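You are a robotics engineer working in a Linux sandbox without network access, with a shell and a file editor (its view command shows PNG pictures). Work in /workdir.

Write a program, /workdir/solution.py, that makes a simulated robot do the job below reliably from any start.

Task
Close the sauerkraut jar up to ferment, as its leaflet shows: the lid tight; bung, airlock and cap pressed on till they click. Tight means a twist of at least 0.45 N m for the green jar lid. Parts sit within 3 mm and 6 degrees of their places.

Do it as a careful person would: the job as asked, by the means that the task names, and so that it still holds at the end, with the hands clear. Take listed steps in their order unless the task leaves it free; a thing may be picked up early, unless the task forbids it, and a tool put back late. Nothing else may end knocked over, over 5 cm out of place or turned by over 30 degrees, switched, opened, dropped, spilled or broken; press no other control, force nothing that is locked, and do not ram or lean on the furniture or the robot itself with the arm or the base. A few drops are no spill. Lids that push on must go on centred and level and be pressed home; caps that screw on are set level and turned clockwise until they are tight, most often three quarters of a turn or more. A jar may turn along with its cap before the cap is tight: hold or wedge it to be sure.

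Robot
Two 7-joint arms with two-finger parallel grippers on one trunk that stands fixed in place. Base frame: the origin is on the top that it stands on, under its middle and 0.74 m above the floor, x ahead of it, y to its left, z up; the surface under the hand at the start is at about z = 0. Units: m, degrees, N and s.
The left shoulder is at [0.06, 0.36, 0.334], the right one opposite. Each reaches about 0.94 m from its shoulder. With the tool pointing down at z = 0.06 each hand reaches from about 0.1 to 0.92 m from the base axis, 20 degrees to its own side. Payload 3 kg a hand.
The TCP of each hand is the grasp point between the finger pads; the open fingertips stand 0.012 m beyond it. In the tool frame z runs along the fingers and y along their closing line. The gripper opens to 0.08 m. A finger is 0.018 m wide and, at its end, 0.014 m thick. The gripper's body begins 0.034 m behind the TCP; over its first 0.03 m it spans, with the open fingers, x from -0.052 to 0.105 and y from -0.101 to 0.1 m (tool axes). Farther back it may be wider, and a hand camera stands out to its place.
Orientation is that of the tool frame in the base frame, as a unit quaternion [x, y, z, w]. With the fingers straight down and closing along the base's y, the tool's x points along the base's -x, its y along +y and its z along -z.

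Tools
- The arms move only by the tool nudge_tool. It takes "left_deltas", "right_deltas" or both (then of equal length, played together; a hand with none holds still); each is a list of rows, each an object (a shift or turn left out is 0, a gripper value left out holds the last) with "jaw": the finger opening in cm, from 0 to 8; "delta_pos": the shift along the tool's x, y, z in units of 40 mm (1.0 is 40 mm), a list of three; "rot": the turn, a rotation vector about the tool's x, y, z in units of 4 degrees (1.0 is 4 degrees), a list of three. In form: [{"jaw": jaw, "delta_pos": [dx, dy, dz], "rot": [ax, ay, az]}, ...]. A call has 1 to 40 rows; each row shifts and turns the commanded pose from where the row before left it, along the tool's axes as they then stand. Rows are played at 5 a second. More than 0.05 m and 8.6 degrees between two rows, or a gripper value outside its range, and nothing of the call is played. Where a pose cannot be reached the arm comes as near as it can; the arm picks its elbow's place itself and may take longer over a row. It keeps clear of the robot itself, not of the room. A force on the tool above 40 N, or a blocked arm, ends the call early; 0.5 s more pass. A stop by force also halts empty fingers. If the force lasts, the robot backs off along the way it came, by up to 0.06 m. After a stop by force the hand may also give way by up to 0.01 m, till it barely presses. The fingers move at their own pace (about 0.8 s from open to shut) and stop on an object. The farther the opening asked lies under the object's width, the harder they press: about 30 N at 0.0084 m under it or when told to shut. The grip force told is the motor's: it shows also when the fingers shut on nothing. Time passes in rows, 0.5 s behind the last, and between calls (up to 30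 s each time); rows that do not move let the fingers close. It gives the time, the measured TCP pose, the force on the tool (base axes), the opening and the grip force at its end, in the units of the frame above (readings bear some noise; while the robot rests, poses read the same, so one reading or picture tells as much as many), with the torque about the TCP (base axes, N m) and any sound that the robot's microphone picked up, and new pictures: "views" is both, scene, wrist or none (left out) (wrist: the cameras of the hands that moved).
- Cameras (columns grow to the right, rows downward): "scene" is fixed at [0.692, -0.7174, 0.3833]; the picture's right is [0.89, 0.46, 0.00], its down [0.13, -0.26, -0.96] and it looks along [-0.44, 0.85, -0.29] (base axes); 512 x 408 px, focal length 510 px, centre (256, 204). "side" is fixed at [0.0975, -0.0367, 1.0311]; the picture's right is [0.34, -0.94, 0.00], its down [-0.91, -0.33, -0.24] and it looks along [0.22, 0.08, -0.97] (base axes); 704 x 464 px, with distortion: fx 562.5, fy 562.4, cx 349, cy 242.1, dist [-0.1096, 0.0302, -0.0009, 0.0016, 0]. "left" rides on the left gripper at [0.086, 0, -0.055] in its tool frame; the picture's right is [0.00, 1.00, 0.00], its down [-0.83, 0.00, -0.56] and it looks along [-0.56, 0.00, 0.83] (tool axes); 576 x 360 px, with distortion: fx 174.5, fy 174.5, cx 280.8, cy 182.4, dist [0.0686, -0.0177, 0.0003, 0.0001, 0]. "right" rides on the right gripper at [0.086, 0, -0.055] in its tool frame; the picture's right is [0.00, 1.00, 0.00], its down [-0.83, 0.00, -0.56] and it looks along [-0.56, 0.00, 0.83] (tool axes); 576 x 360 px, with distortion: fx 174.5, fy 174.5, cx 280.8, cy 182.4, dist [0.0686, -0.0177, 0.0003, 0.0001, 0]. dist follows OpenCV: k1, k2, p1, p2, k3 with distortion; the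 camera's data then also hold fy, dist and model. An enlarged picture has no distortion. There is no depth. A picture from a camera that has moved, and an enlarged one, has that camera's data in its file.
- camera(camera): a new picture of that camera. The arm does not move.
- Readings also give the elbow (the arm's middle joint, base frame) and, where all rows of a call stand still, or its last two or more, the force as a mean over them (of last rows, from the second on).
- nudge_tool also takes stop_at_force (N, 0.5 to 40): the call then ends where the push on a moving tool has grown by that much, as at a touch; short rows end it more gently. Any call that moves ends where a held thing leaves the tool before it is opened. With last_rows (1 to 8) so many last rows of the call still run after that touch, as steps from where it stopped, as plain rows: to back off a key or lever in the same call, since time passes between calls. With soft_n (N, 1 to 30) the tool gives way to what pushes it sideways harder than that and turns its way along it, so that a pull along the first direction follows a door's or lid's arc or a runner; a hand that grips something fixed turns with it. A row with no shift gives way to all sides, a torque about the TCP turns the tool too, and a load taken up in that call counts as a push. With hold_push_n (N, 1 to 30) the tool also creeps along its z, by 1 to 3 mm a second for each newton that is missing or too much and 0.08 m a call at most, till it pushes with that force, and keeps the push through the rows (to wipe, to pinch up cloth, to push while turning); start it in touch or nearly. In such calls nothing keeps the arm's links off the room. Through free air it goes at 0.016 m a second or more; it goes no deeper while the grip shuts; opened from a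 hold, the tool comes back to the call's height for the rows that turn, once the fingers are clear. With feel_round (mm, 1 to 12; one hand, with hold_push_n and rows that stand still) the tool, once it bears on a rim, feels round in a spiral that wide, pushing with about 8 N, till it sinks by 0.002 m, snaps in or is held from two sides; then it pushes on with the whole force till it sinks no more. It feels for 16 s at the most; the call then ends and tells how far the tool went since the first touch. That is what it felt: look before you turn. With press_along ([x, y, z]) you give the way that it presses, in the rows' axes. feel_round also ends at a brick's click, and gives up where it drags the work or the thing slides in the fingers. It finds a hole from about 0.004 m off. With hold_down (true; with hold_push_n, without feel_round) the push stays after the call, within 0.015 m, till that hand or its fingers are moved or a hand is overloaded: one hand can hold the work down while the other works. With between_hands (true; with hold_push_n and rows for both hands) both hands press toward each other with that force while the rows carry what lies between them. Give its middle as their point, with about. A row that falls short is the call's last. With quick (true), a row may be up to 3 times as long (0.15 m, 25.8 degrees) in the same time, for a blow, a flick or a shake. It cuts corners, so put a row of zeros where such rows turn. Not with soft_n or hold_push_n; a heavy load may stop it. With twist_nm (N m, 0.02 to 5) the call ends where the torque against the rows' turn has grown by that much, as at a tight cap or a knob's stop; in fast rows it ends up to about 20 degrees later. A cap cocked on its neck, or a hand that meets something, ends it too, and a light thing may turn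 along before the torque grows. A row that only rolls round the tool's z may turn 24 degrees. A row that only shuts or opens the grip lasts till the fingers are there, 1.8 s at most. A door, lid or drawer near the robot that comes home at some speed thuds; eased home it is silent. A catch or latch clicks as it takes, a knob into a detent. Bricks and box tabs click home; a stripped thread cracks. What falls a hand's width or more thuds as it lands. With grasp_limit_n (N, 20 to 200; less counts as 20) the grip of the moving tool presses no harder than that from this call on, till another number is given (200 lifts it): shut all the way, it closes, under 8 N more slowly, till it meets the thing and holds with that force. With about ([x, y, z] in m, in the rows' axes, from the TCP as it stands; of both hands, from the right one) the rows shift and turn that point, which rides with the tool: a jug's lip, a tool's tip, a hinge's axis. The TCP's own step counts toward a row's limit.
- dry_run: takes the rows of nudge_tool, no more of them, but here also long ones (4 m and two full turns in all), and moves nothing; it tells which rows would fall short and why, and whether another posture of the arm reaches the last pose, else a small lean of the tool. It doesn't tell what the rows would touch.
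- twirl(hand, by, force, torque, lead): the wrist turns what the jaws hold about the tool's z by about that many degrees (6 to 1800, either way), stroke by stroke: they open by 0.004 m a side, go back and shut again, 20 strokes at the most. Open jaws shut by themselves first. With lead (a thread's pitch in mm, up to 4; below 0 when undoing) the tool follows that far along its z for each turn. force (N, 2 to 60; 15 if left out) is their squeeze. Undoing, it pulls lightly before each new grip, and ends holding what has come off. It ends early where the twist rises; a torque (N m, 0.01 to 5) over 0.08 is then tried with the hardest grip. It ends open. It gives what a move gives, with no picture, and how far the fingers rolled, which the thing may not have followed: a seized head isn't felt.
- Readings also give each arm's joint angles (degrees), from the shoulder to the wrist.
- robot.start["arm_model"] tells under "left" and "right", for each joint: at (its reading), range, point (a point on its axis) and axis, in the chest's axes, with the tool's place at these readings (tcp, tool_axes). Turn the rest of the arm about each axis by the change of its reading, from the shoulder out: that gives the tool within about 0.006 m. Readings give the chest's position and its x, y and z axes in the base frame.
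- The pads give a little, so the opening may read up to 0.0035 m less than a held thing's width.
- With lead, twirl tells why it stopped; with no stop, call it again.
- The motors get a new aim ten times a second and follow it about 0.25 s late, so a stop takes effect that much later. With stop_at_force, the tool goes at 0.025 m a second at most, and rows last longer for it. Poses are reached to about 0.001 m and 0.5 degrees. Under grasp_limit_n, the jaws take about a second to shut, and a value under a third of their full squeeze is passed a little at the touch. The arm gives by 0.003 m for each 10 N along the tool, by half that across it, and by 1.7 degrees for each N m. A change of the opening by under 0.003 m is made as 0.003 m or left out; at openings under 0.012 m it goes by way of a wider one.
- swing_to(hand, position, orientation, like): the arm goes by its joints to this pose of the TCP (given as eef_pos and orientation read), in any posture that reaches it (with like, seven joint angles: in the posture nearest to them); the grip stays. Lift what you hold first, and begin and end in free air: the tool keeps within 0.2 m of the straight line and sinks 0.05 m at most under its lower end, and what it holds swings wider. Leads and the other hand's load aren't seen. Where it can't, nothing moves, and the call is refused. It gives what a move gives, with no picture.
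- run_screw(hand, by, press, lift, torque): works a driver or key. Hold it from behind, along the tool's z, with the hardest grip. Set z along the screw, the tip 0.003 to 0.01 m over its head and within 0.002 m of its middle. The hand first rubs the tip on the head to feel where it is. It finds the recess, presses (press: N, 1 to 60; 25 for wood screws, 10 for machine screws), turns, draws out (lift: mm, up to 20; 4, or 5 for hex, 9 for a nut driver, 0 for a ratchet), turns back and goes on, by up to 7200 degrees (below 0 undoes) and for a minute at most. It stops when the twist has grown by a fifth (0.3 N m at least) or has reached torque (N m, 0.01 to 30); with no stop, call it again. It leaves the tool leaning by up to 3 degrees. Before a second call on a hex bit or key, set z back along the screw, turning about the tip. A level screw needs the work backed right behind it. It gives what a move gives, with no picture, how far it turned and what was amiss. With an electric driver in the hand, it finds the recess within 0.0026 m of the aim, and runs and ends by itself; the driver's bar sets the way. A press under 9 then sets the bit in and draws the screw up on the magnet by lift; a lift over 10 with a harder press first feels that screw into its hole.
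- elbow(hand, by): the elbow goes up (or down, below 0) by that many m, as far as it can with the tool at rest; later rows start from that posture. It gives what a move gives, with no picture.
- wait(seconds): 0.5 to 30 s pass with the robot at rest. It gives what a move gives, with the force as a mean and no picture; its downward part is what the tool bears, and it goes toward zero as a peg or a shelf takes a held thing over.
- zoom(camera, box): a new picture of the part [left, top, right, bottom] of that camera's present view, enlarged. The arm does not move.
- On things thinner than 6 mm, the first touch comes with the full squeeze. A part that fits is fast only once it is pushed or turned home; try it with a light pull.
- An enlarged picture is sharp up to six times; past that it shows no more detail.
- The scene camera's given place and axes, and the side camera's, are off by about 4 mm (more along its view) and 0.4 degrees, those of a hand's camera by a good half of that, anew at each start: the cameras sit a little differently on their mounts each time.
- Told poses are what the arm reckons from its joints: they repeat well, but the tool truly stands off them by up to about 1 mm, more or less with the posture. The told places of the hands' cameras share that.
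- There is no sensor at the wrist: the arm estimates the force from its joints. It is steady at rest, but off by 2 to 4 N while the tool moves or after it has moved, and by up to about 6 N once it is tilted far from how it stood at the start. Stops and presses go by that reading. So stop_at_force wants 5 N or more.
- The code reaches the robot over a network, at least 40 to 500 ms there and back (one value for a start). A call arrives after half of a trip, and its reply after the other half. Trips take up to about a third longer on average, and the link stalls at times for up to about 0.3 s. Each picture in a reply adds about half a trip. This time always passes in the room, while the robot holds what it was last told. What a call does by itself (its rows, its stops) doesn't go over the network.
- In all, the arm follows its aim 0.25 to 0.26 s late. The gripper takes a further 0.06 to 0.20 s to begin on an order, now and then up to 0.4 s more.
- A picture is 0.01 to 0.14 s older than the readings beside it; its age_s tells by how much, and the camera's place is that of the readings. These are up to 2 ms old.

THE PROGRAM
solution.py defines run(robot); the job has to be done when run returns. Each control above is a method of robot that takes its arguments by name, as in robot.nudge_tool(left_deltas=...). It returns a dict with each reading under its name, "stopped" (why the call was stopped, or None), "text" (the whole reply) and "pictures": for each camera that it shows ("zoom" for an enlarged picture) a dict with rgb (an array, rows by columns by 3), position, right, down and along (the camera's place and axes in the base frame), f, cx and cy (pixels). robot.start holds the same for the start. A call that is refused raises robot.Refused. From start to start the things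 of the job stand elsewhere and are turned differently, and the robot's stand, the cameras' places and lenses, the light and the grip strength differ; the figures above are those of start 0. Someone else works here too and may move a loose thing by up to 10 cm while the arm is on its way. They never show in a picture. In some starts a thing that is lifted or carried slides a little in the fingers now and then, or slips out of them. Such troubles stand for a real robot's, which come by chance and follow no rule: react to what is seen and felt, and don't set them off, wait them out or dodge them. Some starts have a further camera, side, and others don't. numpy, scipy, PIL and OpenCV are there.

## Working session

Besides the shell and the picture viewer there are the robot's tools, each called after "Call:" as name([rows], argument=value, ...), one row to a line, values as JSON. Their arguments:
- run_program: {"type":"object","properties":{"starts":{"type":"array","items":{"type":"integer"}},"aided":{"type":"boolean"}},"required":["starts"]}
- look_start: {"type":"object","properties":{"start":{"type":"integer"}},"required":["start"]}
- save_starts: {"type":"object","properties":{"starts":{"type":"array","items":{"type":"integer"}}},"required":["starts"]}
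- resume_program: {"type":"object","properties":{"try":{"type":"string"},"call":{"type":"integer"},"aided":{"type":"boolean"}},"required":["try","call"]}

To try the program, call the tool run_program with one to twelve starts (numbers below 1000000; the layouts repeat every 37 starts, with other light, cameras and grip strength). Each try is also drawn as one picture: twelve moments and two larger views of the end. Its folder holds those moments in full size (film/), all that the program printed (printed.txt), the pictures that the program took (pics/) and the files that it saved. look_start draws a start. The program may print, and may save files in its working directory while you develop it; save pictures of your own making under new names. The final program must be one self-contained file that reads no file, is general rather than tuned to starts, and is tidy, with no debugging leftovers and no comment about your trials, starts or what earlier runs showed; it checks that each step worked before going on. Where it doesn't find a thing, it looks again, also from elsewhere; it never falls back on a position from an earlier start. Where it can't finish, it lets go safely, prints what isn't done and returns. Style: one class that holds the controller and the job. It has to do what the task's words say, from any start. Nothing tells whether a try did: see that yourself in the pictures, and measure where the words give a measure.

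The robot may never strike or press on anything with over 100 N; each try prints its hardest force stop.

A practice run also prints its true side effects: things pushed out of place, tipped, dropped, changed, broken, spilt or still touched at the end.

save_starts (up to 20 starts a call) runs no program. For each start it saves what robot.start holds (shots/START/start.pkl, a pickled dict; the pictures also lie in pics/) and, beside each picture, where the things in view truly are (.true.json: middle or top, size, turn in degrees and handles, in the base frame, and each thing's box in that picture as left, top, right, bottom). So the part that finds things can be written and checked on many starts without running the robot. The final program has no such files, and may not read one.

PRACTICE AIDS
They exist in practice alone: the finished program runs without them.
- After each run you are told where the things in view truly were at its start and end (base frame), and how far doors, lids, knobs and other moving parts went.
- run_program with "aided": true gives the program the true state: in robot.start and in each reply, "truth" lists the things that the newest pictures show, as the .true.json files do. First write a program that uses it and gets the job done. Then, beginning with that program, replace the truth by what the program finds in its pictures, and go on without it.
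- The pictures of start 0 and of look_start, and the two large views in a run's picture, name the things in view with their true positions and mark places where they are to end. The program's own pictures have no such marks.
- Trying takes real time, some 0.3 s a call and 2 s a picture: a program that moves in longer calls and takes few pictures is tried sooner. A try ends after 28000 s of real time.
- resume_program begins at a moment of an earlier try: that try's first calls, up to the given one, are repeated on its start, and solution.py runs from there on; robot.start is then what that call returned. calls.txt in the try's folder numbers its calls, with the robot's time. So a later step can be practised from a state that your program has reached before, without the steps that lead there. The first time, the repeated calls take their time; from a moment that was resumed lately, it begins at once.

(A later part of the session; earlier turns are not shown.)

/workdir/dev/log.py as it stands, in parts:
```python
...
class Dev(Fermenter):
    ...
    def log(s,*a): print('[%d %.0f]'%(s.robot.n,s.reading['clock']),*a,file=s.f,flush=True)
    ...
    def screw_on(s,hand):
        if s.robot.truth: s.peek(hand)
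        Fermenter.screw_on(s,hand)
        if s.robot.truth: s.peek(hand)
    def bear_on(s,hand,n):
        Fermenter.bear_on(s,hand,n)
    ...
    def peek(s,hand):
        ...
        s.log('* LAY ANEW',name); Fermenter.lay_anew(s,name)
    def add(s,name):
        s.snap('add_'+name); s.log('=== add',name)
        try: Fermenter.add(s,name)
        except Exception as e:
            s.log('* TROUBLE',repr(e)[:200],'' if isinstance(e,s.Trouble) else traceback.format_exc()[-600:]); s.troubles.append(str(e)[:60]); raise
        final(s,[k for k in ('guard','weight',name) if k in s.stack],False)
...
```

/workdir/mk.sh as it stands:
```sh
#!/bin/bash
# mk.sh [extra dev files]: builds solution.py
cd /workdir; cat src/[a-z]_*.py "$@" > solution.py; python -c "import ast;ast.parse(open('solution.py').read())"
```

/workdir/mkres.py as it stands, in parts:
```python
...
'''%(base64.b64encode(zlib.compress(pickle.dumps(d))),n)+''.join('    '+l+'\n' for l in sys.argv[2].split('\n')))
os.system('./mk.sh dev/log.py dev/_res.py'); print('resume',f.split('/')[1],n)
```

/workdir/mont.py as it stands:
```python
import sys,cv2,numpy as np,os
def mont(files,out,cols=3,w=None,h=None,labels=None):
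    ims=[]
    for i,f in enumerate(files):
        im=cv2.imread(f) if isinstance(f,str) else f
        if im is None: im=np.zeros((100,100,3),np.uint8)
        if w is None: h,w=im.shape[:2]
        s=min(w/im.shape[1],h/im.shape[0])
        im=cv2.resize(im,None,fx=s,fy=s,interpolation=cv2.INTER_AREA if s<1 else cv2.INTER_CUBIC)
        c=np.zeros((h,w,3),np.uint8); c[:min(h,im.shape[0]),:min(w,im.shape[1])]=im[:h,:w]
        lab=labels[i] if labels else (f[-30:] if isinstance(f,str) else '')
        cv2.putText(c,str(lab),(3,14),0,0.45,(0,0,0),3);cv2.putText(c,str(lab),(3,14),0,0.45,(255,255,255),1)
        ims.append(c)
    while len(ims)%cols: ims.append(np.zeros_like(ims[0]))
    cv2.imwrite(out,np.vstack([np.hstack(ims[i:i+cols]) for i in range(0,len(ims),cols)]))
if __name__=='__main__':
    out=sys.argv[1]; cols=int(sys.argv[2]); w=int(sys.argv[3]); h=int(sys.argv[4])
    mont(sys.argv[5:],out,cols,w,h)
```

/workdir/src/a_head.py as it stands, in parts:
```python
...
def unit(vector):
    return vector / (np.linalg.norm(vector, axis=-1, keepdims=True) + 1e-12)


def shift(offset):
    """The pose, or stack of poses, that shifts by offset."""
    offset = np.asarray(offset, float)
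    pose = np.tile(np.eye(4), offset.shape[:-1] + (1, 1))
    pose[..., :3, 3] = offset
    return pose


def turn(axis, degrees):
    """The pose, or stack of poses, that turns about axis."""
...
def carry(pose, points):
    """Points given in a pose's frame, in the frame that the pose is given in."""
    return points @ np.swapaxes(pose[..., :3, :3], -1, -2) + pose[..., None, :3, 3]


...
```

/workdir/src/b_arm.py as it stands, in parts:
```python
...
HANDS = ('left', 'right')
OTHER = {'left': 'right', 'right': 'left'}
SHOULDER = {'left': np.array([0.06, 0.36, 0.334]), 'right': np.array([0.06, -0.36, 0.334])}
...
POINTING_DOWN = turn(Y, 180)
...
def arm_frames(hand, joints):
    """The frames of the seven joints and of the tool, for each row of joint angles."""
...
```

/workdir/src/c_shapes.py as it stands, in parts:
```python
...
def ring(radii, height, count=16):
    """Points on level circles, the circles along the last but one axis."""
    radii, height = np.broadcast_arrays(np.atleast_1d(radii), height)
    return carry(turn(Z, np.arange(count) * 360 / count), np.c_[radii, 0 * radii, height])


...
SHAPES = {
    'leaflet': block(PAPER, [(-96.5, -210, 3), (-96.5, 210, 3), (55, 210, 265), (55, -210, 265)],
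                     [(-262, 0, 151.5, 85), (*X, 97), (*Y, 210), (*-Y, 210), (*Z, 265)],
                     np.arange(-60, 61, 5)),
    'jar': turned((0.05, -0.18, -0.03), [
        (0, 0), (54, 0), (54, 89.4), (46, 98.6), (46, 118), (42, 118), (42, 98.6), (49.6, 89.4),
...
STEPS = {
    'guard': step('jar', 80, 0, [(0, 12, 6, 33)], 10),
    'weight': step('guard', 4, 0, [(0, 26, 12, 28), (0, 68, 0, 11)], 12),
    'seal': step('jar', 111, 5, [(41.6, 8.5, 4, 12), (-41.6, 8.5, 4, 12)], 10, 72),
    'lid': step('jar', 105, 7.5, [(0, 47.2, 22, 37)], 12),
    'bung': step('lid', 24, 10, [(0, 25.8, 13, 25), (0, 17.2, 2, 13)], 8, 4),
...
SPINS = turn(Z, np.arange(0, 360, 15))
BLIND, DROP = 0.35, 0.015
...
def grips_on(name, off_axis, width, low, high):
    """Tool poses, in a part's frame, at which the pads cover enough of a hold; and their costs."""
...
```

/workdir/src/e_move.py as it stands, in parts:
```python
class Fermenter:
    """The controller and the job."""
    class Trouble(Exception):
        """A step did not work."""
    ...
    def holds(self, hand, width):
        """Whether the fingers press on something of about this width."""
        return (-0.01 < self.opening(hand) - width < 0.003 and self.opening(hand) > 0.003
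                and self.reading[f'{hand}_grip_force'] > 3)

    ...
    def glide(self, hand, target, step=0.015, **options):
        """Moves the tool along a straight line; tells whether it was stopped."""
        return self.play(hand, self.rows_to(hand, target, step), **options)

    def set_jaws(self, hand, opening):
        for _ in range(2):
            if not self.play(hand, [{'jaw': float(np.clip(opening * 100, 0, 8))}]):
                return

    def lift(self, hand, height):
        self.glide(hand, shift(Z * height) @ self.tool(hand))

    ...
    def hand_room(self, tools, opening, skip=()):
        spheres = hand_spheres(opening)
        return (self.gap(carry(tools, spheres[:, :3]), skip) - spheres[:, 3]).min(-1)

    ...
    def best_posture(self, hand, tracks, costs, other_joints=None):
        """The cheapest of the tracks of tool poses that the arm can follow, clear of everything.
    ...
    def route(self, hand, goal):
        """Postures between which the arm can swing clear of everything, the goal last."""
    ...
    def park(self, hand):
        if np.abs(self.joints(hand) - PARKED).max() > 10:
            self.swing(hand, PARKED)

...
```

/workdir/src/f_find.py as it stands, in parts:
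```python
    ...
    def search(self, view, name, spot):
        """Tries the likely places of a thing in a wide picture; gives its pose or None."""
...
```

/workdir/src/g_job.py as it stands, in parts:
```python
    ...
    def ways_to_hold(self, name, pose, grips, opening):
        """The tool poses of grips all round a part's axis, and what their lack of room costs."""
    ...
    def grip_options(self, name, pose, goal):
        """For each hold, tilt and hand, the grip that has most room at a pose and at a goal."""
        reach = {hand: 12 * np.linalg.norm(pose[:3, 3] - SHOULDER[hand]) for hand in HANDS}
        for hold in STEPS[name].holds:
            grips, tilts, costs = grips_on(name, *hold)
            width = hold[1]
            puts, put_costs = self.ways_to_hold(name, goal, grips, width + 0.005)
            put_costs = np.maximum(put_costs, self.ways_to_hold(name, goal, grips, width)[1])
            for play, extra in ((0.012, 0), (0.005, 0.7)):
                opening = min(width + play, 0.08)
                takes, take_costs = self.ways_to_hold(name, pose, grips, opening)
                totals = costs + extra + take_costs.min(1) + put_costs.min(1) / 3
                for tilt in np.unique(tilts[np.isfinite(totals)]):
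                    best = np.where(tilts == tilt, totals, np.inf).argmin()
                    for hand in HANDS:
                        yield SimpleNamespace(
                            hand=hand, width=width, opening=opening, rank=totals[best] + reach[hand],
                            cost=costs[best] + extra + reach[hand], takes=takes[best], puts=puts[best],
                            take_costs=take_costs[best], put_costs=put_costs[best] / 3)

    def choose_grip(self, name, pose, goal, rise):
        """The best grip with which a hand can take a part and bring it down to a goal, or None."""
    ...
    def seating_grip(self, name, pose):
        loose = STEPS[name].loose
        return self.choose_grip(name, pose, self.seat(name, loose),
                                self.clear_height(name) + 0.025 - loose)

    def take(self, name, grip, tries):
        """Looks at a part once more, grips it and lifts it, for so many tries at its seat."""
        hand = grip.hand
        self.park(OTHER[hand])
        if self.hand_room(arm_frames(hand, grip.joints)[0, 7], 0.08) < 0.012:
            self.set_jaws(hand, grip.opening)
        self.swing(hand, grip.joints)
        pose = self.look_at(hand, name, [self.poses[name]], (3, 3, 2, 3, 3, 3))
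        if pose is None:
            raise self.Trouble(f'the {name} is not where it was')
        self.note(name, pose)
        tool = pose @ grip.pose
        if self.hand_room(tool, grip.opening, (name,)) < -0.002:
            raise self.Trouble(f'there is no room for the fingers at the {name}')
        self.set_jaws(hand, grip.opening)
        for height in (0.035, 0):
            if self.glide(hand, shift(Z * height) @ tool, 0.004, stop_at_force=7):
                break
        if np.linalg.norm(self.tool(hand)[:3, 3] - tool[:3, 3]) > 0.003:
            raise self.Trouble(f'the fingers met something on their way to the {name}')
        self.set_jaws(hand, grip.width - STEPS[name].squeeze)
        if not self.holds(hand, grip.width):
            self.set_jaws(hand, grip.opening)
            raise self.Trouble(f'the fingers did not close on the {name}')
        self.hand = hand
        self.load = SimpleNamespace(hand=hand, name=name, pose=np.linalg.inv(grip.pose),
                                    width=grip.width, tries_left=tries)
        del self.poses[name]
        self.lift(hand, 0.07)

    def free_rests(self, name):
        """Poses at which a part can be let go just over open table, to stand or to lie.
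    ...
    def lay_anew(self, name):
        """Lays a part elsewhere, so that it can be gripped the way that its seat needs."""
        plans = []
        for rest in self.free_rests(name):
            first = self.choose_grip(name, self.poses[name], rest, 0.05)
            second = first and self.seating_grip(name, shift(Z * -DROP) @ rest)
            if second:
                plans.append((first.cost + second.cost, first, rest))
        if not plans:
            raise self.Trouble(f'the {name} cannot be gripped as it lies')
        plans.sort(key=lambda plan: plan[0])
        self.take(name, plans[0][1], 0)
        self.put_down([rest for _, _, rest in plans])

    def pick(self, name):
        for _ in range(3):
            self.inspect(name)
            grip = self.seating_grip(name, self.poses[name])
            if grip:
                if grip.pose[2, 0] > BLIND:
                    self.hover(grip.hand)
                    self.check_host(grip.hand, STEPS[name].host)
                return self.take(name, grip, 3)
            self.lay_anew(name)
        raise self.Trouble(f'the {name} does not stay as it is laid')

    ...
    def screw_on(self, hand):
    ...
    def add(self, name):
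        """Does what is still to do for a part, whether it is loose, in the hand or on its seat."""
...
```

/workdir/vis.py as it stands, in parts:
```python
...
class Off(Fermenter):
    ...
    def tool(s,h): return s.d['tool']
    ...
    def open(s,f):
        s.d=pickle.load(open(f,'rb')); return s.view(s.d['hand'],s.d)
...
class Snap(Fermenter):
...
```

View /workdir/m.png

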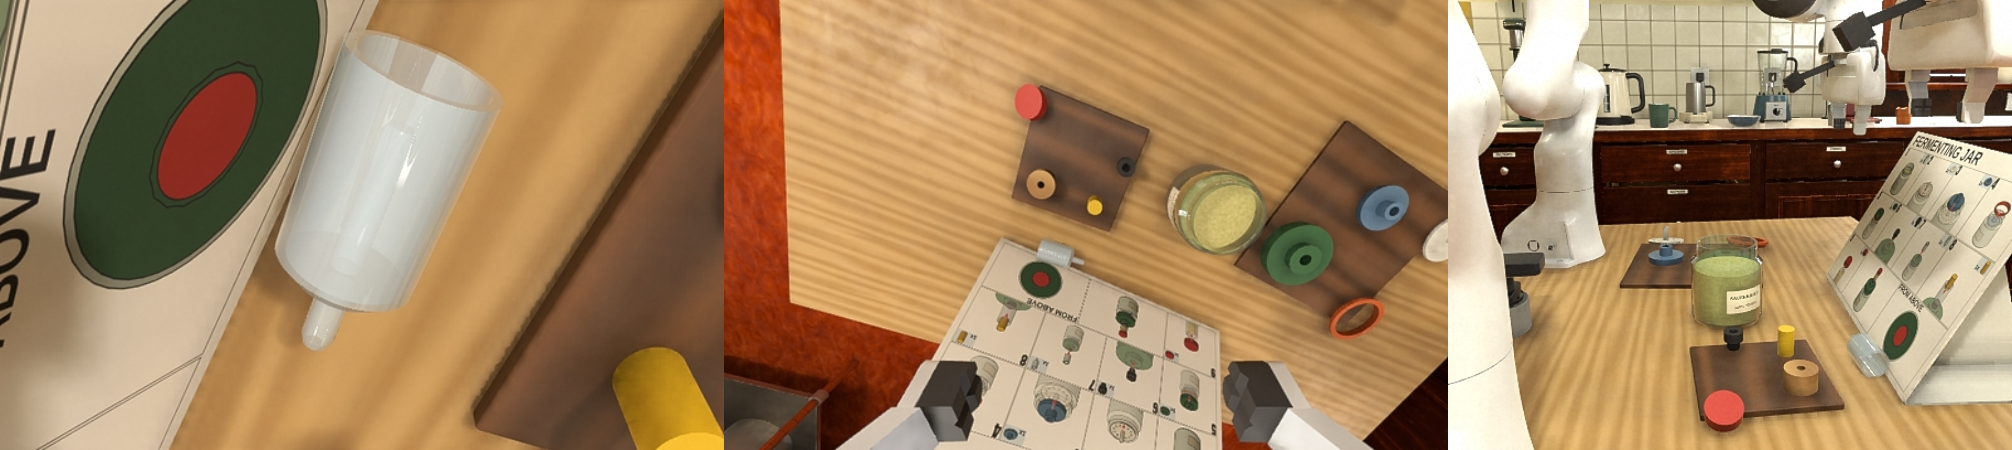

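```bash
cd /workdir; cat > t7.py <<'E'
from vis import *
import time
s=Snap('runs/067_start7/s309_add_body.pkl')
name='body'; pose=s.poses[name]
STEPS['body'].holds=np.array([(0,36,26,75),(0,8.6,3,20)])/1000
for hold in STEPS[name].holds[1:]:
    grips,tilts,costs=grips_on(name,*hold)
    for play in (0.012,0.005):
        takes,tc=s.ways_to_hold(name,pose,grips,hold[1]+play)
        for t in np.unique(tilts):
            m=tilts==t
            T=takes[m].reshape(-1,4,4); ok=T[:,2,2]<0.1
            r=s.hand_room(T[ok],hold[1]+play,(name,)) if ok.any() else np.array([-1])
            print(play,t,m.sum(),np.isfinite(tc[m]).sum(),'%.1f'%(r.max()*1000))
t0=time.time()
print(s.seating_grip(name,pose))
for rest in s.free_rests(name):
    first=s.choose_grip(name,pose,rest,0.05)
    second=first and s.seating_grip(name,shift(Z*-DROP)@rest)
    print(rest[:3,3],rest[:3,2],first and (first.hand,first.width,round(first.cost,1),first.joints),second and (second.hand,second.width,round(second.cost,1)))
print(time.time()-t0)
E
python t7.py
```

```text
0.012 -165 34 0 -52.4
0.012 -150 32 0 -41.0
0.012 -135 29 0 -16.2
0.012 -120 24 0 -9.0
0.012 -105 27 0 -4.3
0.012 -90 32 0 -11.5
0.012 -75 27 0 -14.4
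0.012 45 2 0 -21.1
0.012 60 18 0 -13.7
0.012 75 27 0 -14.4
0.012 90 32 0 -11.5
0.012 105 27 0 -4.3
0.012 120 24 0 -8.9
0.012 135 29 0 -9.1
0.012 150 32 0 -18.3
0.012 165 34 0 -29.9
0.012 180 40 0 -45.0
0.005 -165 34 0 -52.4
0.005 -150 32 0 -41.0
0.005 -135 29 0 -16.2
0.005 -120 24 0 -9.0
0.005 -105 27 0 -4.3
0.005 -90 32 0 -11.5
0.005 -75 27 0 -14.4
0.005 45 2 0 -21.1
0.005 60 18 0 -13.7
0.005 75 27 0 -14.4
0.005 90 32 0 -11.5
0.005 105 27 0 -4.3
0.005 120 24 0 -8.9
0.005 135 29 0 -9.1
0.005 150 32 0 -18.3
0.005 165 34 0 -29.9
0.005 180 40 0 -45.0
None
[ 0.44 -0.38  0.03] [1. 0. 0.] None None
[ 0.45 -0.41  0.03] [0.71 0.71 0.  ] None None
[ 0.48 -0.42  0.03] [0. 1. 0.] None None
[ 0.51 -0.41  0.03] [-0.71  0.71  0.  ] None None
[ 0.52 -0.38  0.03] [-1.  0.  0.] None None
[ 0.51 -0.35  0.03] [-0.71 -0.71  0.  ] None None
[ 0.48 -0.34  0.03] [-0. -1.  0.] None None
[ 0.45 -0.35  0.03] [ 0.71 -0.71  0.  ] None None
[ 0.34 -0.38  0.03] [1. 0. 0.] None None
[ 0.35 -0.41  0.03] [0.71 0.71 0.  ] None None
[ 0.38 -0.42  0.03] [0. 1. 0.] None None
[ 0.41 -0.41  0.03] [-0.71  0.71  0.  ] None None
[ 0.42 -0.38  0.03] [-1.  0.  0.] None None
[ 0.41 -0.35  0.03] [-0.71 -0.71  0.  ] None None
[ 0.38 -0.34  0.03] [-0. -1.  0.] None None
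[ 0.35 -0.35  0.03] [ 0.71 -0.71  0.  ] None None
[ 0.42 -0.04  0.03] [1. 0. 0.] None None
[ 0.43 -0.07  0.03] [0.71 0.71 0.  ] None None
[ 0.46 -0.08  0.03] [0. 1. 0.] None None
[ 0.49 -0.07  0.03] [-0.71  0.71  0.  ] None None
[ 0.5  -0.04  0.03] [-1.  0.  0.] None None
[ 0.49 -0.01  0.03] [-0.71 -0.71  0.  ] None None
[ 0.46 -0.    0.03] [-0. -1.  0.] None None
[ 0.43 -0.01  0.03] [ 0.71 -0.71  0.  ] None None
16.5573251247406
```

```bash
cd /workdir; grep -v " search " runs/067_start0/log.txt | sed -n '/=== add bell/,$p' | cut -c1-260 | head -90; cat runs/*/log.txt | grep refused | sed 's/.*\] //' | sed 's/[-0-9.]\+/N/g' | sort | uniq -c | sort -rn | head
```

```text
[299 410] === add bell
[303 415] v65 inspect bell OK sup 0.90 fill 0.71 at [318.6 -79.5  10.8] tilt 88.4 err [-0.4  0.5  0.8] 89 0.5s
[303 415] * LAY ANEW bell
[303 415] take bell right tcp [-3.   0.5 -0.5] tilt 90 open 0.026000000000000002 [ 34.6   4.3  10.6 162.4   0.8  12.  -38. ]
[307 450] v66 take bell OK sup 0.92 fill 0.51 at [318.7 -80.   10.7] tilt 88.6 err [-0.3  0.   0.7] 89 0.1s
[310 456]    nudge_tool right {'stop_at_force': 7} stopped in row 9 (right hand): the force on the tool changed by as muc [] F [ 0.3 -0.3  2.1] T [-0.06, -0.1, 0.09] at [315.9 -98.5  21.3]
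[310 456] * TROUBLE Trouble('the fingers met something on their way to the bell') 
[312 459] === add bell
[315 462] v67 inspect bell OK sup 0.91 fill 0.68 at [318.5 -79.7  10.6] tilt 88.5 err [-0.5  0.3  0.6] 89 0.5s
[315 462] * LAY ANEW bell
[315 462] take bell right tcp [-3.   0.4 -0.5] tilt 90 open 0.026000000000000002 [ 12.8   5.1  30.4 162.3  -7.6  12.2 -32. ]
[319 497] v68 take bell OK sup 0.92 fill 0.51 at [318.8 -79.7  10.6] tilt 88.6 err [-0.2  0.3  0.6] 89 0.1s
[324 506] held 0.0191 18.1
[326 514] * let go [ 407.6 -146.9   90.2]
[327 514] !! MOVED bell [0.36, -0.381, 0.017] 93 -> [0.361, -0.383, 0.01] 90
[328 515] !! MOVED bell [0.361, -0.383, 0.01] 90 -> [0.356, -0.379, 0.01] 89
[332 522] v69 inspect bell OK sup 0.93 fill 0.73 at [ 355.5 -378.    10.3] tilt 88.5 err [-0.5  1.   0.3] 89 0.5s
[332 522] take bell right tcp [-5.2  3.  39.5] tilt 60 open 0.033 [ 45.3   5.7 -38.5 156.  -18.2  44.6 -20. ]
[336 530] v70 take bell OK sup 0.91 fill 0.86 at [ 356.  -377.7   10.4] tilt 86.7 err [-0.   1.3  0.4] 89 0.1s
[341 539] held 0.0199 17.7
[346 546] v71 check_load bell OK sup 0.82 fill 1.00 at [288.7  10.4 254.5] tilt 2.6 err [0.7 0.4 0.5] 5 0.2s
[346 546]   in hand moved [ 0.8 -0.   2.4] [-0.2 -2.5  0.3]
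[347 546] v72 check_host body OK sup 0.86 fill 0.60 at [290.7  10.3 172.5] tilt 0.2 err [-0.3  0.3  0.5] 0 0.1s
[350 554] * let go [ 0.4 20.5  0. ]
[356 561] v73 check_host body OK sup 0.94 fill 0.60 at [290.6  10.5 172. ] tilt 0.2 err [-0.4  0.5  0. ] 0 0.1s
[357 561] v74 seen_on_seat bell OK sup 0.83 fill 0.60 at [291.8  10.4 182.1] tilt 0.3 err [-1.2  0.4  0.1] 0 0.1s
[357 561] * off seat bell True [1.3 0.  0.3]
[357 561] * centre bell [1.2 0.1 0. ] true [2. 0.] 0
[357 561] now guard [ 0  0 97] t0 weight [ 1 -1 98] t0 bell [  2   0 182] t0
[357 561] === add cap
[360 565] v75 inspect cap OK sup 0.97 fill 0.72 at [ 292.  -271.7   14. ] tilt 20.8 err [-0.   0.3  1. ] 21 0.7s
[360 565] take cap left tcp [-0. -0. 13.] tilt 0 open 0.054000000000000006 [ 67.7  50.6   7.   75.8 -16.5  72.9 -38. ]
[364 580]    refused swing_to left [ 67.7  50.6   7.   75.8 -16.5  72.9 -38. ] it found no way there; nothing moved
[366 582]    refused swing_to left [ 67.7  50.6   7.   75.8 -16.5  72.9 -38. ] it found no way there; nothing moved
[367 583]    refused swing_to left [ 62.2  48.1   9.2  76.8 -17.4  74.3 -37.5] it found no way there; nothing moved
[367 583] * TROUBLE Trouble('the left arm does not swing there') 
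[367 583] === add cap
[374 597] v76 inspect cap OK sup 0.98 fill 0.74 at [ 291.8 -271.3   13.9] tilt 20.9 err [-0.2  0.7  0.9] 21 0.7s
[374 597] take cap left tcp [ 0. -0. 13.] tilt 0 open 0.054000000000000006 [ 46.4  58.5  39.5  73.9 -42.9  81.3 -26. ]
[378 609]    refused swing_to left [ 46.4  58.5  39.5  73.9 -42.9  81.3 -26. ] it found no way there; nothing moved
[380 612]    refused swing_to left [ 46.4  58.5  39.5  73.9 -42.9  81.3 -26. ] it found no way there; nothing moved
[382 614]    refused swing_to left [ 46.4  58.5  39.5  73.9 -42.9  81.3 -26. ] it found no way there; nothing moved
[382 614] * TROUBLE Trouble('the left arm does not swing there') 
[382 614] === add cap
[389 628] v77 inspect cap OK sup 0.98 fill 0.74 at [ 292.1 -271.6   14. ] tilt 20.9 err [0.1 0.4 1. ] 21 0.8s
[389 628] take cap left tcp [ 0. -0. 13.] tilt 0 open 0.054000000000000006 [ 88.4  52.7 -22.1  76.1   6.9  71.8 -50. ]
[393 642]    refused swing_to left [ 88.4  52.7 -22.1  76.1   6.9  71.8 -50. ] it found no way there; nothing moved
[395 646]    refused swing_to left [ 88.4  52.7 -22.1  76.1   6.9  71.8 -50. ] it found no way there; nothing moved
[396 648]    refused swing_to left [ 83.7  50.  -21.   76.8   6.3  73.2 -49.6] it found no way there; nothing moved
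[396 648] * TROUBLE Trouble('the left arm does not swing there') 
[396 648] === add cap
[403 662] v78 inspect cap OK sup 0.98 fill 0.71 at [ 292.3 -271.3   14.1] tilt 20.9 err [0.3 0.7 1.1] 21 0.7s
[403 662] take cap right tcp [ 0. -0. 12.] tilt 45 open 0.054000000000000006 [  31.3   -7.1   -4.7  170.9  -32.2   36.9 -200. ]
[406 668] v79 take cap OK sup 0.98 fill 0.56 at [ 292.2 -271.9   14.1] tilt 21.0 err [0.2 0.1 1.1] 21 0.1s
[411 678] held 0.041 17.9
[415 682] v80 check_load cap OK sup 0.84 fill 1.00 at [291.6  10.9 244.9] tilt 0.3 err [0.6 0.9 0.9] 1 0.3s
[415 682]   in hand moved [ 0.6  0.  -0.9] [ 0.1 -0.1 -0.1]
[416 682] v81 check_host body OK sup 0.90 fill 0.60 at [291.   10.8 172.5] tilt 0.2 err [-0.   0.8  0.5] 0 0.1s
[419 688]    nudge_tool right {'stop_at_force': 6} stopped in row 9 (right hand): the force on the tool changed by as muc [] F [ 0.2 -1.3  3.7] T [0.0, -0.12, 0.11] at [290.9  11.1 214. ]
[419 688] * let go [1.  1.2 0.3]
[425 695] v82 check_host lid OK sup 0.88 fill 0.60 at [290.5  10.2 124.1] tilt 0.1 err [-0.5  0.2  1.1] 0 0.1s
[426 695] v83 seen_on_seat cap OK sup 0.97 fill 0.60 at [290.3  10.3 208.3] tilt 0.0 err [-0.7  0.3  0.3] 0 0.1s
[426 695] * off seat cap True [0.4 1.2 0.2]
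[432 705]    nudge_tool right {}  ['heard: snap'] F [-0.3 -1.1 18.8] T [-0.15, -0.08, 0.18] at [291.2  11.1 225.2]
[432 705] * press [-0.3 -1.1 18.8] -0.4
[435 709] now guard [ 0  0 97] t0 weight [ 1 -1 98] t0 cap [  0   0 207] t0
[438 714] FINAL guard [ 0  0 97] t0 weight [ 1 -1 98] t0 seal [  1   0 117] t0 lid [  0   0 123] t0 bung [  0   0 141] t0 body [  0   0 172] t0 bell [  2   0 182] t0 cap [  0   0 207] t0
     44 it found no way there; nothing moved
      4 N> [ N  N  N  N N  N N ]
      3 N> [ N  N  N N N  N N ]
      3 N> [ N  N  N N N   N  N ]
      3 N> [ N   N  N N N  N N ]
      2 N> [ N  N  N  N N   N N ]
      1 N> [ N  N  N  N N  N N]
      1 N> [ N  N  N  N  N  N N]
      1 N> [ N  N  N   N N  N  N ]
      1 N> [ N   N N N N  N N]
```

```bash
cd /workdir; cat > t8.py <<'E'
from vis import *
import re
seen=set()
for f in sorted(glob.glob('runs/*/log.txt')):
    for l in open(f):
        m=re.search(r'refused swing_to (\w+) \[([^\]]*)\]',l)
        if m:
            q=np.array(m[2].split(),float)
            if len(q)<7 or tuple(q) in seen: continue
            seen.add(tuple(q)); F=arm_frames(m[1],q)[0]
            print(f.split('/')[1],m[1],q,'tcp',np.int32(F[7,:3,3]*1000),'z',F[7,:3,2],'x',F[7,:3,0],'elbow',np.int32(F[3,:3,3]*1000))
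# reached far left
far=[]
for f in sorted(glob.glob('runs/*/swings.txt')):
    for l in open(f):
        m=re.search(r'(left|right) \[([^\]]*)\]',l)
        q=np.array(m[2].split(),float); F=arm_frames(m[1],q)[0]; y=F[7,1,3]*(1 if m[1]=='left' else -1)
        far.append((y,m[1],tuple(q),tuple(np.int32(F[7,:3,3]*1000))))
for r in sorted(set(far))[:14]: print(r[1],np.array(r[2]),np.array(r[3]))
E
python t8.py
```

```text
046_start3 right [ 16.1   5.8  15.6 134.4  67.7   2.8 -48.8] tcp [ 591 -114  254] z [ 0.5   0.39 -0.78] x [-0.81 -0.1  -0.57] elbow [ 160 -307  640]
046_start3 right [-10.4  -0.9  42.5 135.5  80.3  12.6 -36.4] tcp [565 -91 288] z [ 0.45  0.53 -0.72] x [-0.89  0.23 -0.39] elbow [ 124 -315  650]
046_start4 left [  89.8  -51.5  -85.5  169.7  -53.9   74.  -140. ] tcp [227 280 105] z [-0.45  0.21 -0.87] x [ 0.78 -0.38 -0.49] elbow [141 603 535]
046_start4 left [  89.2  -48.9  -84.   169.9  -51.9   72.1 -141.2] tcp [227 280 107] z [-0.45  0.21 -0.87] x [ 0.78 -0.38 -0.49] elbow [138 593 548]
046_start4 left [  81.3  -78.1  -94.9  168.8  -65.    89.7 -116. ] tcp [227 280 106] z [-0.5   0.02 -0.87] x [ 0.87 -0.04 -0.5 ] elbow [ 94 679 392]
046_start4 left [  76.4  -69.   -85.6  168.5  -56.7   85.7 -123.7] tcp [244 301 129] z [-0.48  0.03 -0.88] x [ 0.88 -0.04 -0.48] elbow [ 71 663 453]
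046_start4 left [  99.7  -76.6  -90.4  168.3  -71.   101.6 -146. ] tcp [227 280 106] z [-0.3   0.4  -0.87] x [ 0.52 -0.7  -0.5 ] elbow [193 649 406]
046_start4 left [  92.6  -68.2  -81.6  167.9  -62.5   96.6 -150.1] tcp [243 296 133] z [-0.32  0.38 -0.87] x [ 0.58 -0.65 -0.5 ] elbow [154 644 462]
046_start4 left [ -88.8   54.2   93.6  169.2  -55.9   77.  -140. ] tcp [227 280 106] z [-0.44  0.24 -0.87] x [ 0.76 -0.42 -0.5 ] elbow [147 611 523]
046_start4 left [ -83.4   47.6   91.6  166.5  -52.2   80.7 -145.3] tcp [225 304 103] z [-0.49  0.37 -0.79] x [ 0.67 -0.42 -0.61] elbow [168 580 548]
046_start4 left [ -29.8    8.5   39.   158.1  -15.6   99.7 -152.2] tcp [175 387 179] z [-0.91  0.4  -0.11] x [ 0.27  0.37 -0.89] elbow [181 369 637]
046_start4 left [ -37.7   17.3   45.9  158.4  -20.6  101.2 -148.7] tcp [160 391 167] z [-0.89  0.46 -0.03] x [ 0.21  0.33 -0.92] elbow [213 404 618]
046_start4 left [ -28.1    7.3   37.3  158.   -15.    99.7 -152.5] tcp [177 387 181] z [-0.91  0.39 -0.12] x [ 0.28  0.38 -0.88] elbow [176 365 639]
046_start4 left [-65.   37.8  93.2 167.6 -70.8  39.8 -62. ] tcp [257 134 103] z [-0.01 -0.01 -1.  ] x [ 0.92  0.39 -0.01] elbow [214 497 586]
046_start4 left [-60.3  34.   90.2 164.3 -64.7  43.1 -70.7] tcp [273 146  93] z [-0.03  0.11 -0.99] x [0.95 0.32 0.  ] elbow [219 472 596]
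046_start4 right [ 57.8  -4.9  11.  143.6  80.5  28.9 -41.5] tcp [226 128 250] z [-0.25  0.65 -0.72] x [-0.79 -0.56 -0.24] elbow [  75 -306  655]
052_start11 left [  9.    5.   42.6 142.1  66.    8.  -33. ] tcp [424 -25 203] z [ 0.18 -0.51 -0.84] x [-0.91  0.24 -0.34] elbow [138 291 643]
052_start11 right [  25.4   17.8  -58.2  154.3 -138.7  -24.    64. ] tcp [ 291 -448   83] z [-0.03  0.03 -1.  ] x [-0.71 -0.71  0.  ] elbow [ 214 -364  621]
056_start13 left [ 31.4   0.7  18.3 149.   56.7   8.1 -49. ] tcp [412  18 187] z [ 0.19 -0.41 -0.89] x [-0.68  0.6  -0.42] elbow [116 295 649]
056_start13 right [  44.4    4.8  -29.9  149.    82.2   15.3 -141.9] tcp [ 511 -281  142] z [ 0.33  0.32 -0.89] x [-0.13 -0.92 -0.38] elbow [ 158 -321  642]
056_start13 right [ 40.2   7.8 -30.4 150.8 -98.1  -2.6 -46.6] tcp [ 446 -208  116] z [ 0.37  0.05 -0.93] x [ 0.85 -0.41  0.32] elbow [ 173 -318  637]
056_start21 right [-10.1  17.6  34.4 143.4 119.2  16.8 -65.6] tcp [ 467 -162   81] z [ 0.3   0.55 -0.78] x [-0.87  0.5   0.02] elbow [ 226 -342  614]
056_start21 right [ 66.7 -18.1   3.1 145.3  74.5  17.4 -49.1] tcp [259 118 363] z [-0.01  0.76 -0.65] x [-0.61 -0.52 -0.6 ] elbow [  48 -376  659]
067_start0 left [ 18.6   6.2 -15.9 150.7 -98.   -7.3 -60.5] tcp [459 233 132] z [ 0.37 -0.12 -0.92] x [0.89 0.31 0.32] elbow [174 345 639]
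067_start0 left [ 67.7  50.6   7.   75.8 -16.5  72.9 -38. ] tcp [ 291 -273   89] z [ 0.08  0.35 -0.93] x [0.46 0.82 0.34] elbow [163  82 471]
067_start0 left [ 62.2  48.1   9.2  76.8 -17.4  74.3 -37.5] tcp [ 332 -256  113] z [ 0.06  0.34 -0.94] x [0.4  0.85 0.33] elbow [183  97 484]
067_start0 left [ 46.4  58.5  39.5  73.9 -42.9  81.3 -26. ] tcp [ 291 -273   90] z [ 0.08  0.35 -0.93] x [0.46 0.82 0.34] elbow [230 104 444]
067_start0 left [ 88.4  52.7 -22.1  76.1   6.9  71.8 -50. ] tcp [ 292 -273   89] z [ 0.08  0.35 -0.93] x [0.46 0.82 0.35] elbow [ 99  63 464]
067_start0 left [ 83.7  50.  -21.   76.8   6.3  73.2 -49.6] tcp [ 332 -256  112] z [ 0.04  0.34 -0.94] x [0.4  0.85 0.33] elbow [121  73 478]
067_start7 left [-12.6  14.7  23.5 146.4 -91.1   0.8 -62.9] tcp [467 175 103] z [ 0.32 -0.14 -0.94] x [0.91 0.31 0.27] elbow [216 361 620]
067_start9 left [-10.9  -5.1  -6.8 161.2 -72.8   5.8 -51. ] tcp [451 415 150] z [ 0.33  0.2  -0.92] x [0.21 0.94 0.27] elbow [110 379 656]
071_start14 left [   6.1    1.7  -23.8  157.8 -102.1   -6.3  -43.1] tcp [426 366 124] z [ 0.34  0.01 -0.94] x [0.59 0.78 0.22] elbow [147 384 647]
071_start20 left [  9.6   5.  -16.9 152.6 -97.5  -7.  -44.3] tcp [463 303 131] z [ 0.38 -0.05 -0.93] x [0.68 0.7  0.24] elbow [168 365 641]
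071_start20 left [  9.5  -7.1  39.1 144.   71.1  17.1 -45.9] tcp [427 -11 263] z [ 0.21 -0.56 -0.8 ] x [-0.81  0.36 -0.47] elbow [ 75 304 655]
left [ 61.7  54.3  10.8  66.7  59.4  11.9 -72.4] [ 408 -445  232]
right [ 33.4  60.   57.   69.5 -26.9  55.2 -74.5] [305 398 245]
right [ 30.   55.2  58.8  68.  -28.   56.8 -74.1] [351 387 315]
right [ 33.2  70.   59.4  74.4 -34.7  54.6 -67.3] [245 380 129]
left [ 58.   61.1   7.   69.5  57.7  16.  -80. ] [ 460 -379   94]
left [ 65.7  58.8   1.9  71.  -46.2  33.2 -74. ] [ 401 -378   81]
right [ 31.   68.   59.2  75.6 -34.8  55.2 -66.5] [270 369 140]
right [ 28.9  59.3  55.4  82.8 -27.7  47.9 -61.6] [284 361 175]
right [ 24.1  54.8  56.6  85.5 -27.8  49.4 -60.7] [322 339 207]
right [ 25.4  60.4  56.6  79.3 -33.   56.4 -64.6] [343 332 172]
right [ 35.7  60.6  51.7  82.3 -50.3  62.  -44. ] [270 323 103]
right [ 36.   55.5  47.9  88.1 -46.4  57.8 -44. ] [263 308 103]
right [ 40.6  50.8  41.3  90.3 -39.5  54.2 -50. ] [254 305 105]
right [ 19.8  52.9  54.   82.7 -31.1  57.9 -62.6] [413 284 204]
```

```bash
cd /workdir; python - <<'E'
p='src/g_job.py'; s=open(p).read()
s=s.replace("reach = {hand: 12 * np.linalg.norm(pose[:3, 3] - SHOULDER[hand]) for hand in HANDS}","reach = {hand: 16 * np.sum((pose[:3, 3] - SHOULDER[hand]) ** 2) for hand in HANDS}")
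s=s.replace("""        for height in (0.035, 0):
            if self.glide(hand, shift(Z * height) @ tool, 0.004, stop_at_force=7):
                break
""","""        self.glide(hand, shift(Z * 0.035) @ tool, 0.004, stop_at_force=7)
        if self.glide(hand, tool, 0.004, stop_at_force=7):
            self.glide(hand, tool, 0.002, stop_at_force=7)
""")
s=s.replace("""        if not plans:
            raise self.Trouble(f'the {name} cannot be gripped as it lies')
        plans.sort""","""        if not plans:
            return self.drag(name)
        plans.sort""")
s=s.replace("""    def pick(self, name):
        for _ in range(3):""",'''    def drag(self, name):
        """Draws a part out to where a grip gets at it, with the shut fingertips on its top."""
        shape, pose = SHAPES[name], self.poses[name]
        moves = shift(np.vstack(ring([0.02, 0.04], 0, 8)))
        grips = [self.choose_grip(name, move @ pose, move @ pose, 0.05) for move in moves]
        if not any(grips):
            raise self.Trouble(f'the {name} cannot be gripped as it lies')
        best = np.argmin([grip.cost if grip else np.inf for grip in grips])
        hand, way = grips[best].hand, unit(moves[best, :3, 3])
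        top = carry(pose, shape.middle[None])[0] - 0.011 * way
        top[2] = carry(pose, ring(*shape.profile.T))[..., 2].max() + 0.012
        tools = shift(top) @ np.vstack(SPINS @ POINTING_DOWN @ turn(Y, [0, 15, -15])[:, None])
        room = self.hand_room(tools, 0, (name,))
        costs = np.where(room > 0.002, 0.01 / np.abs(room), np.inf)
        self.park(OTHER[hand])
        self.set_jaws(hand, 0.004)
        _, index, joints = self.best_posture(hand, shift([Z * 0.05, Z * 0]) @ tools[:, None], costs)
        self.swing(hand, joints)
        self.glide(hand, shift(Z * 0.006) @ tools[index], 0.004, stop_at_force=7)
        self.glide(hand, shift(Z * -0.006) @ tools[index], 0.001, stop_at_force=5)
        self.glide(hand, shift(0.036 * way - 0.0005 * Z) @ self.tool(hand), 0.002, stop_at_force=15)
        self.poses[name] = shift(0.025 * way) @ pose
        self.glide(hand, shift(Z * 0.006) @ self.tool(hand), 0.001)
        self.lift(hand, 0.05)
        self.set_jaws(hand, 0.08)

    def pick(self, name):
        for _ in range(4):''')
open(p,'w').write(s)
p='dev/log.py'; s=open(p).read()
s=s.replace("    def add(s,name):","    def drag(s,name):\n        s.log('* LAY drag',name); Fermenter.drag(s,name)\n    def add(s,name):")
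open(p,'w').write(s)
E
cat > t7.py <<'E'
from vis import *
s=Snap('runs/067_start7/s309_add_body.pkl')
s.park=lambda h:print('park',h); s.set_jaws=lambda h,o:print('jaws',h,o); s.lift=lambda h,o:0
def swing(h,j): print('swing',h,j,arm_frames(h,j)[0,7]); print(s.route(h,j))
s.swing=swing
s.glide=lambda h,t,*a,**k:print('glide',t[:3,3]*1000)
t0=time.time(); s.drag('body'); print(time.time()-t0); print(s.poses['body'][:3,3]); g=s.seating_grip('body',s.poses['body']); print(g and (g.hand,g.cost,g.joints))
E
python t7.py; ./mk.sh dev/log.py
```

```text
park left
jaws right 0.004
swing right [ 38.8   14.57 -12.98 149.27   7.67   1.83   4.  ] [[-0.93 -0.26  0.25  0.5 ]
 [-0.25  0.97  0.07 -0.17]
 [-0.26 -0.   -0.97  0.1 ]
 [ 0.    0.    0.    1.  ]]
[[ 38.8   14.57 -12.98 149.27   7.67   1.83   4.  ]]
glide [ 503.79 -168.42   54.28]
glide [ 503.79 -168.42   42.28]
glide [ 461.6 -168.4  136.7]
glide [ 497.6 -168.4  143.2]
jaws right 0.08
5.388771295547485
[ 0.47 -0.13  0.02]
None
```

```bash
cd /workdir; python - <<'E'
p='src/g_job.py'; s=open(p).read()
s=s.replace("costs = np.where(room > 0.002, 0.01 / np.abs(room), np.inf)","costs = np.where(room > 0.002, 0.01 / np.abs(room) + 90 * (1 + tools[:, 2, 2]), np.inf)")
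open(p,'w').write(s)
p='dev/log.py'; s=open(p).read()
s=s.replace("""        if s.robot.truth: s.peek(hand)
        Fermenter.screw_on(s,hand)
        if s.robot.truth: s.peek(hand)
""","""        Fermenter.screw_on(s,hand)
""")
open(p,'w').write(s)
E
python t7.py | head -4; ./mk.sh dev/log.py
```

```text
park left
jaws right 0.004
swing right [ 34.23  14.81 -10.05 140.56   6.07  24.97   4.  ] [[-0.97 -0.26  0.    0.5 ]
 [-0.26  0.97 -0.   -0.17]
```

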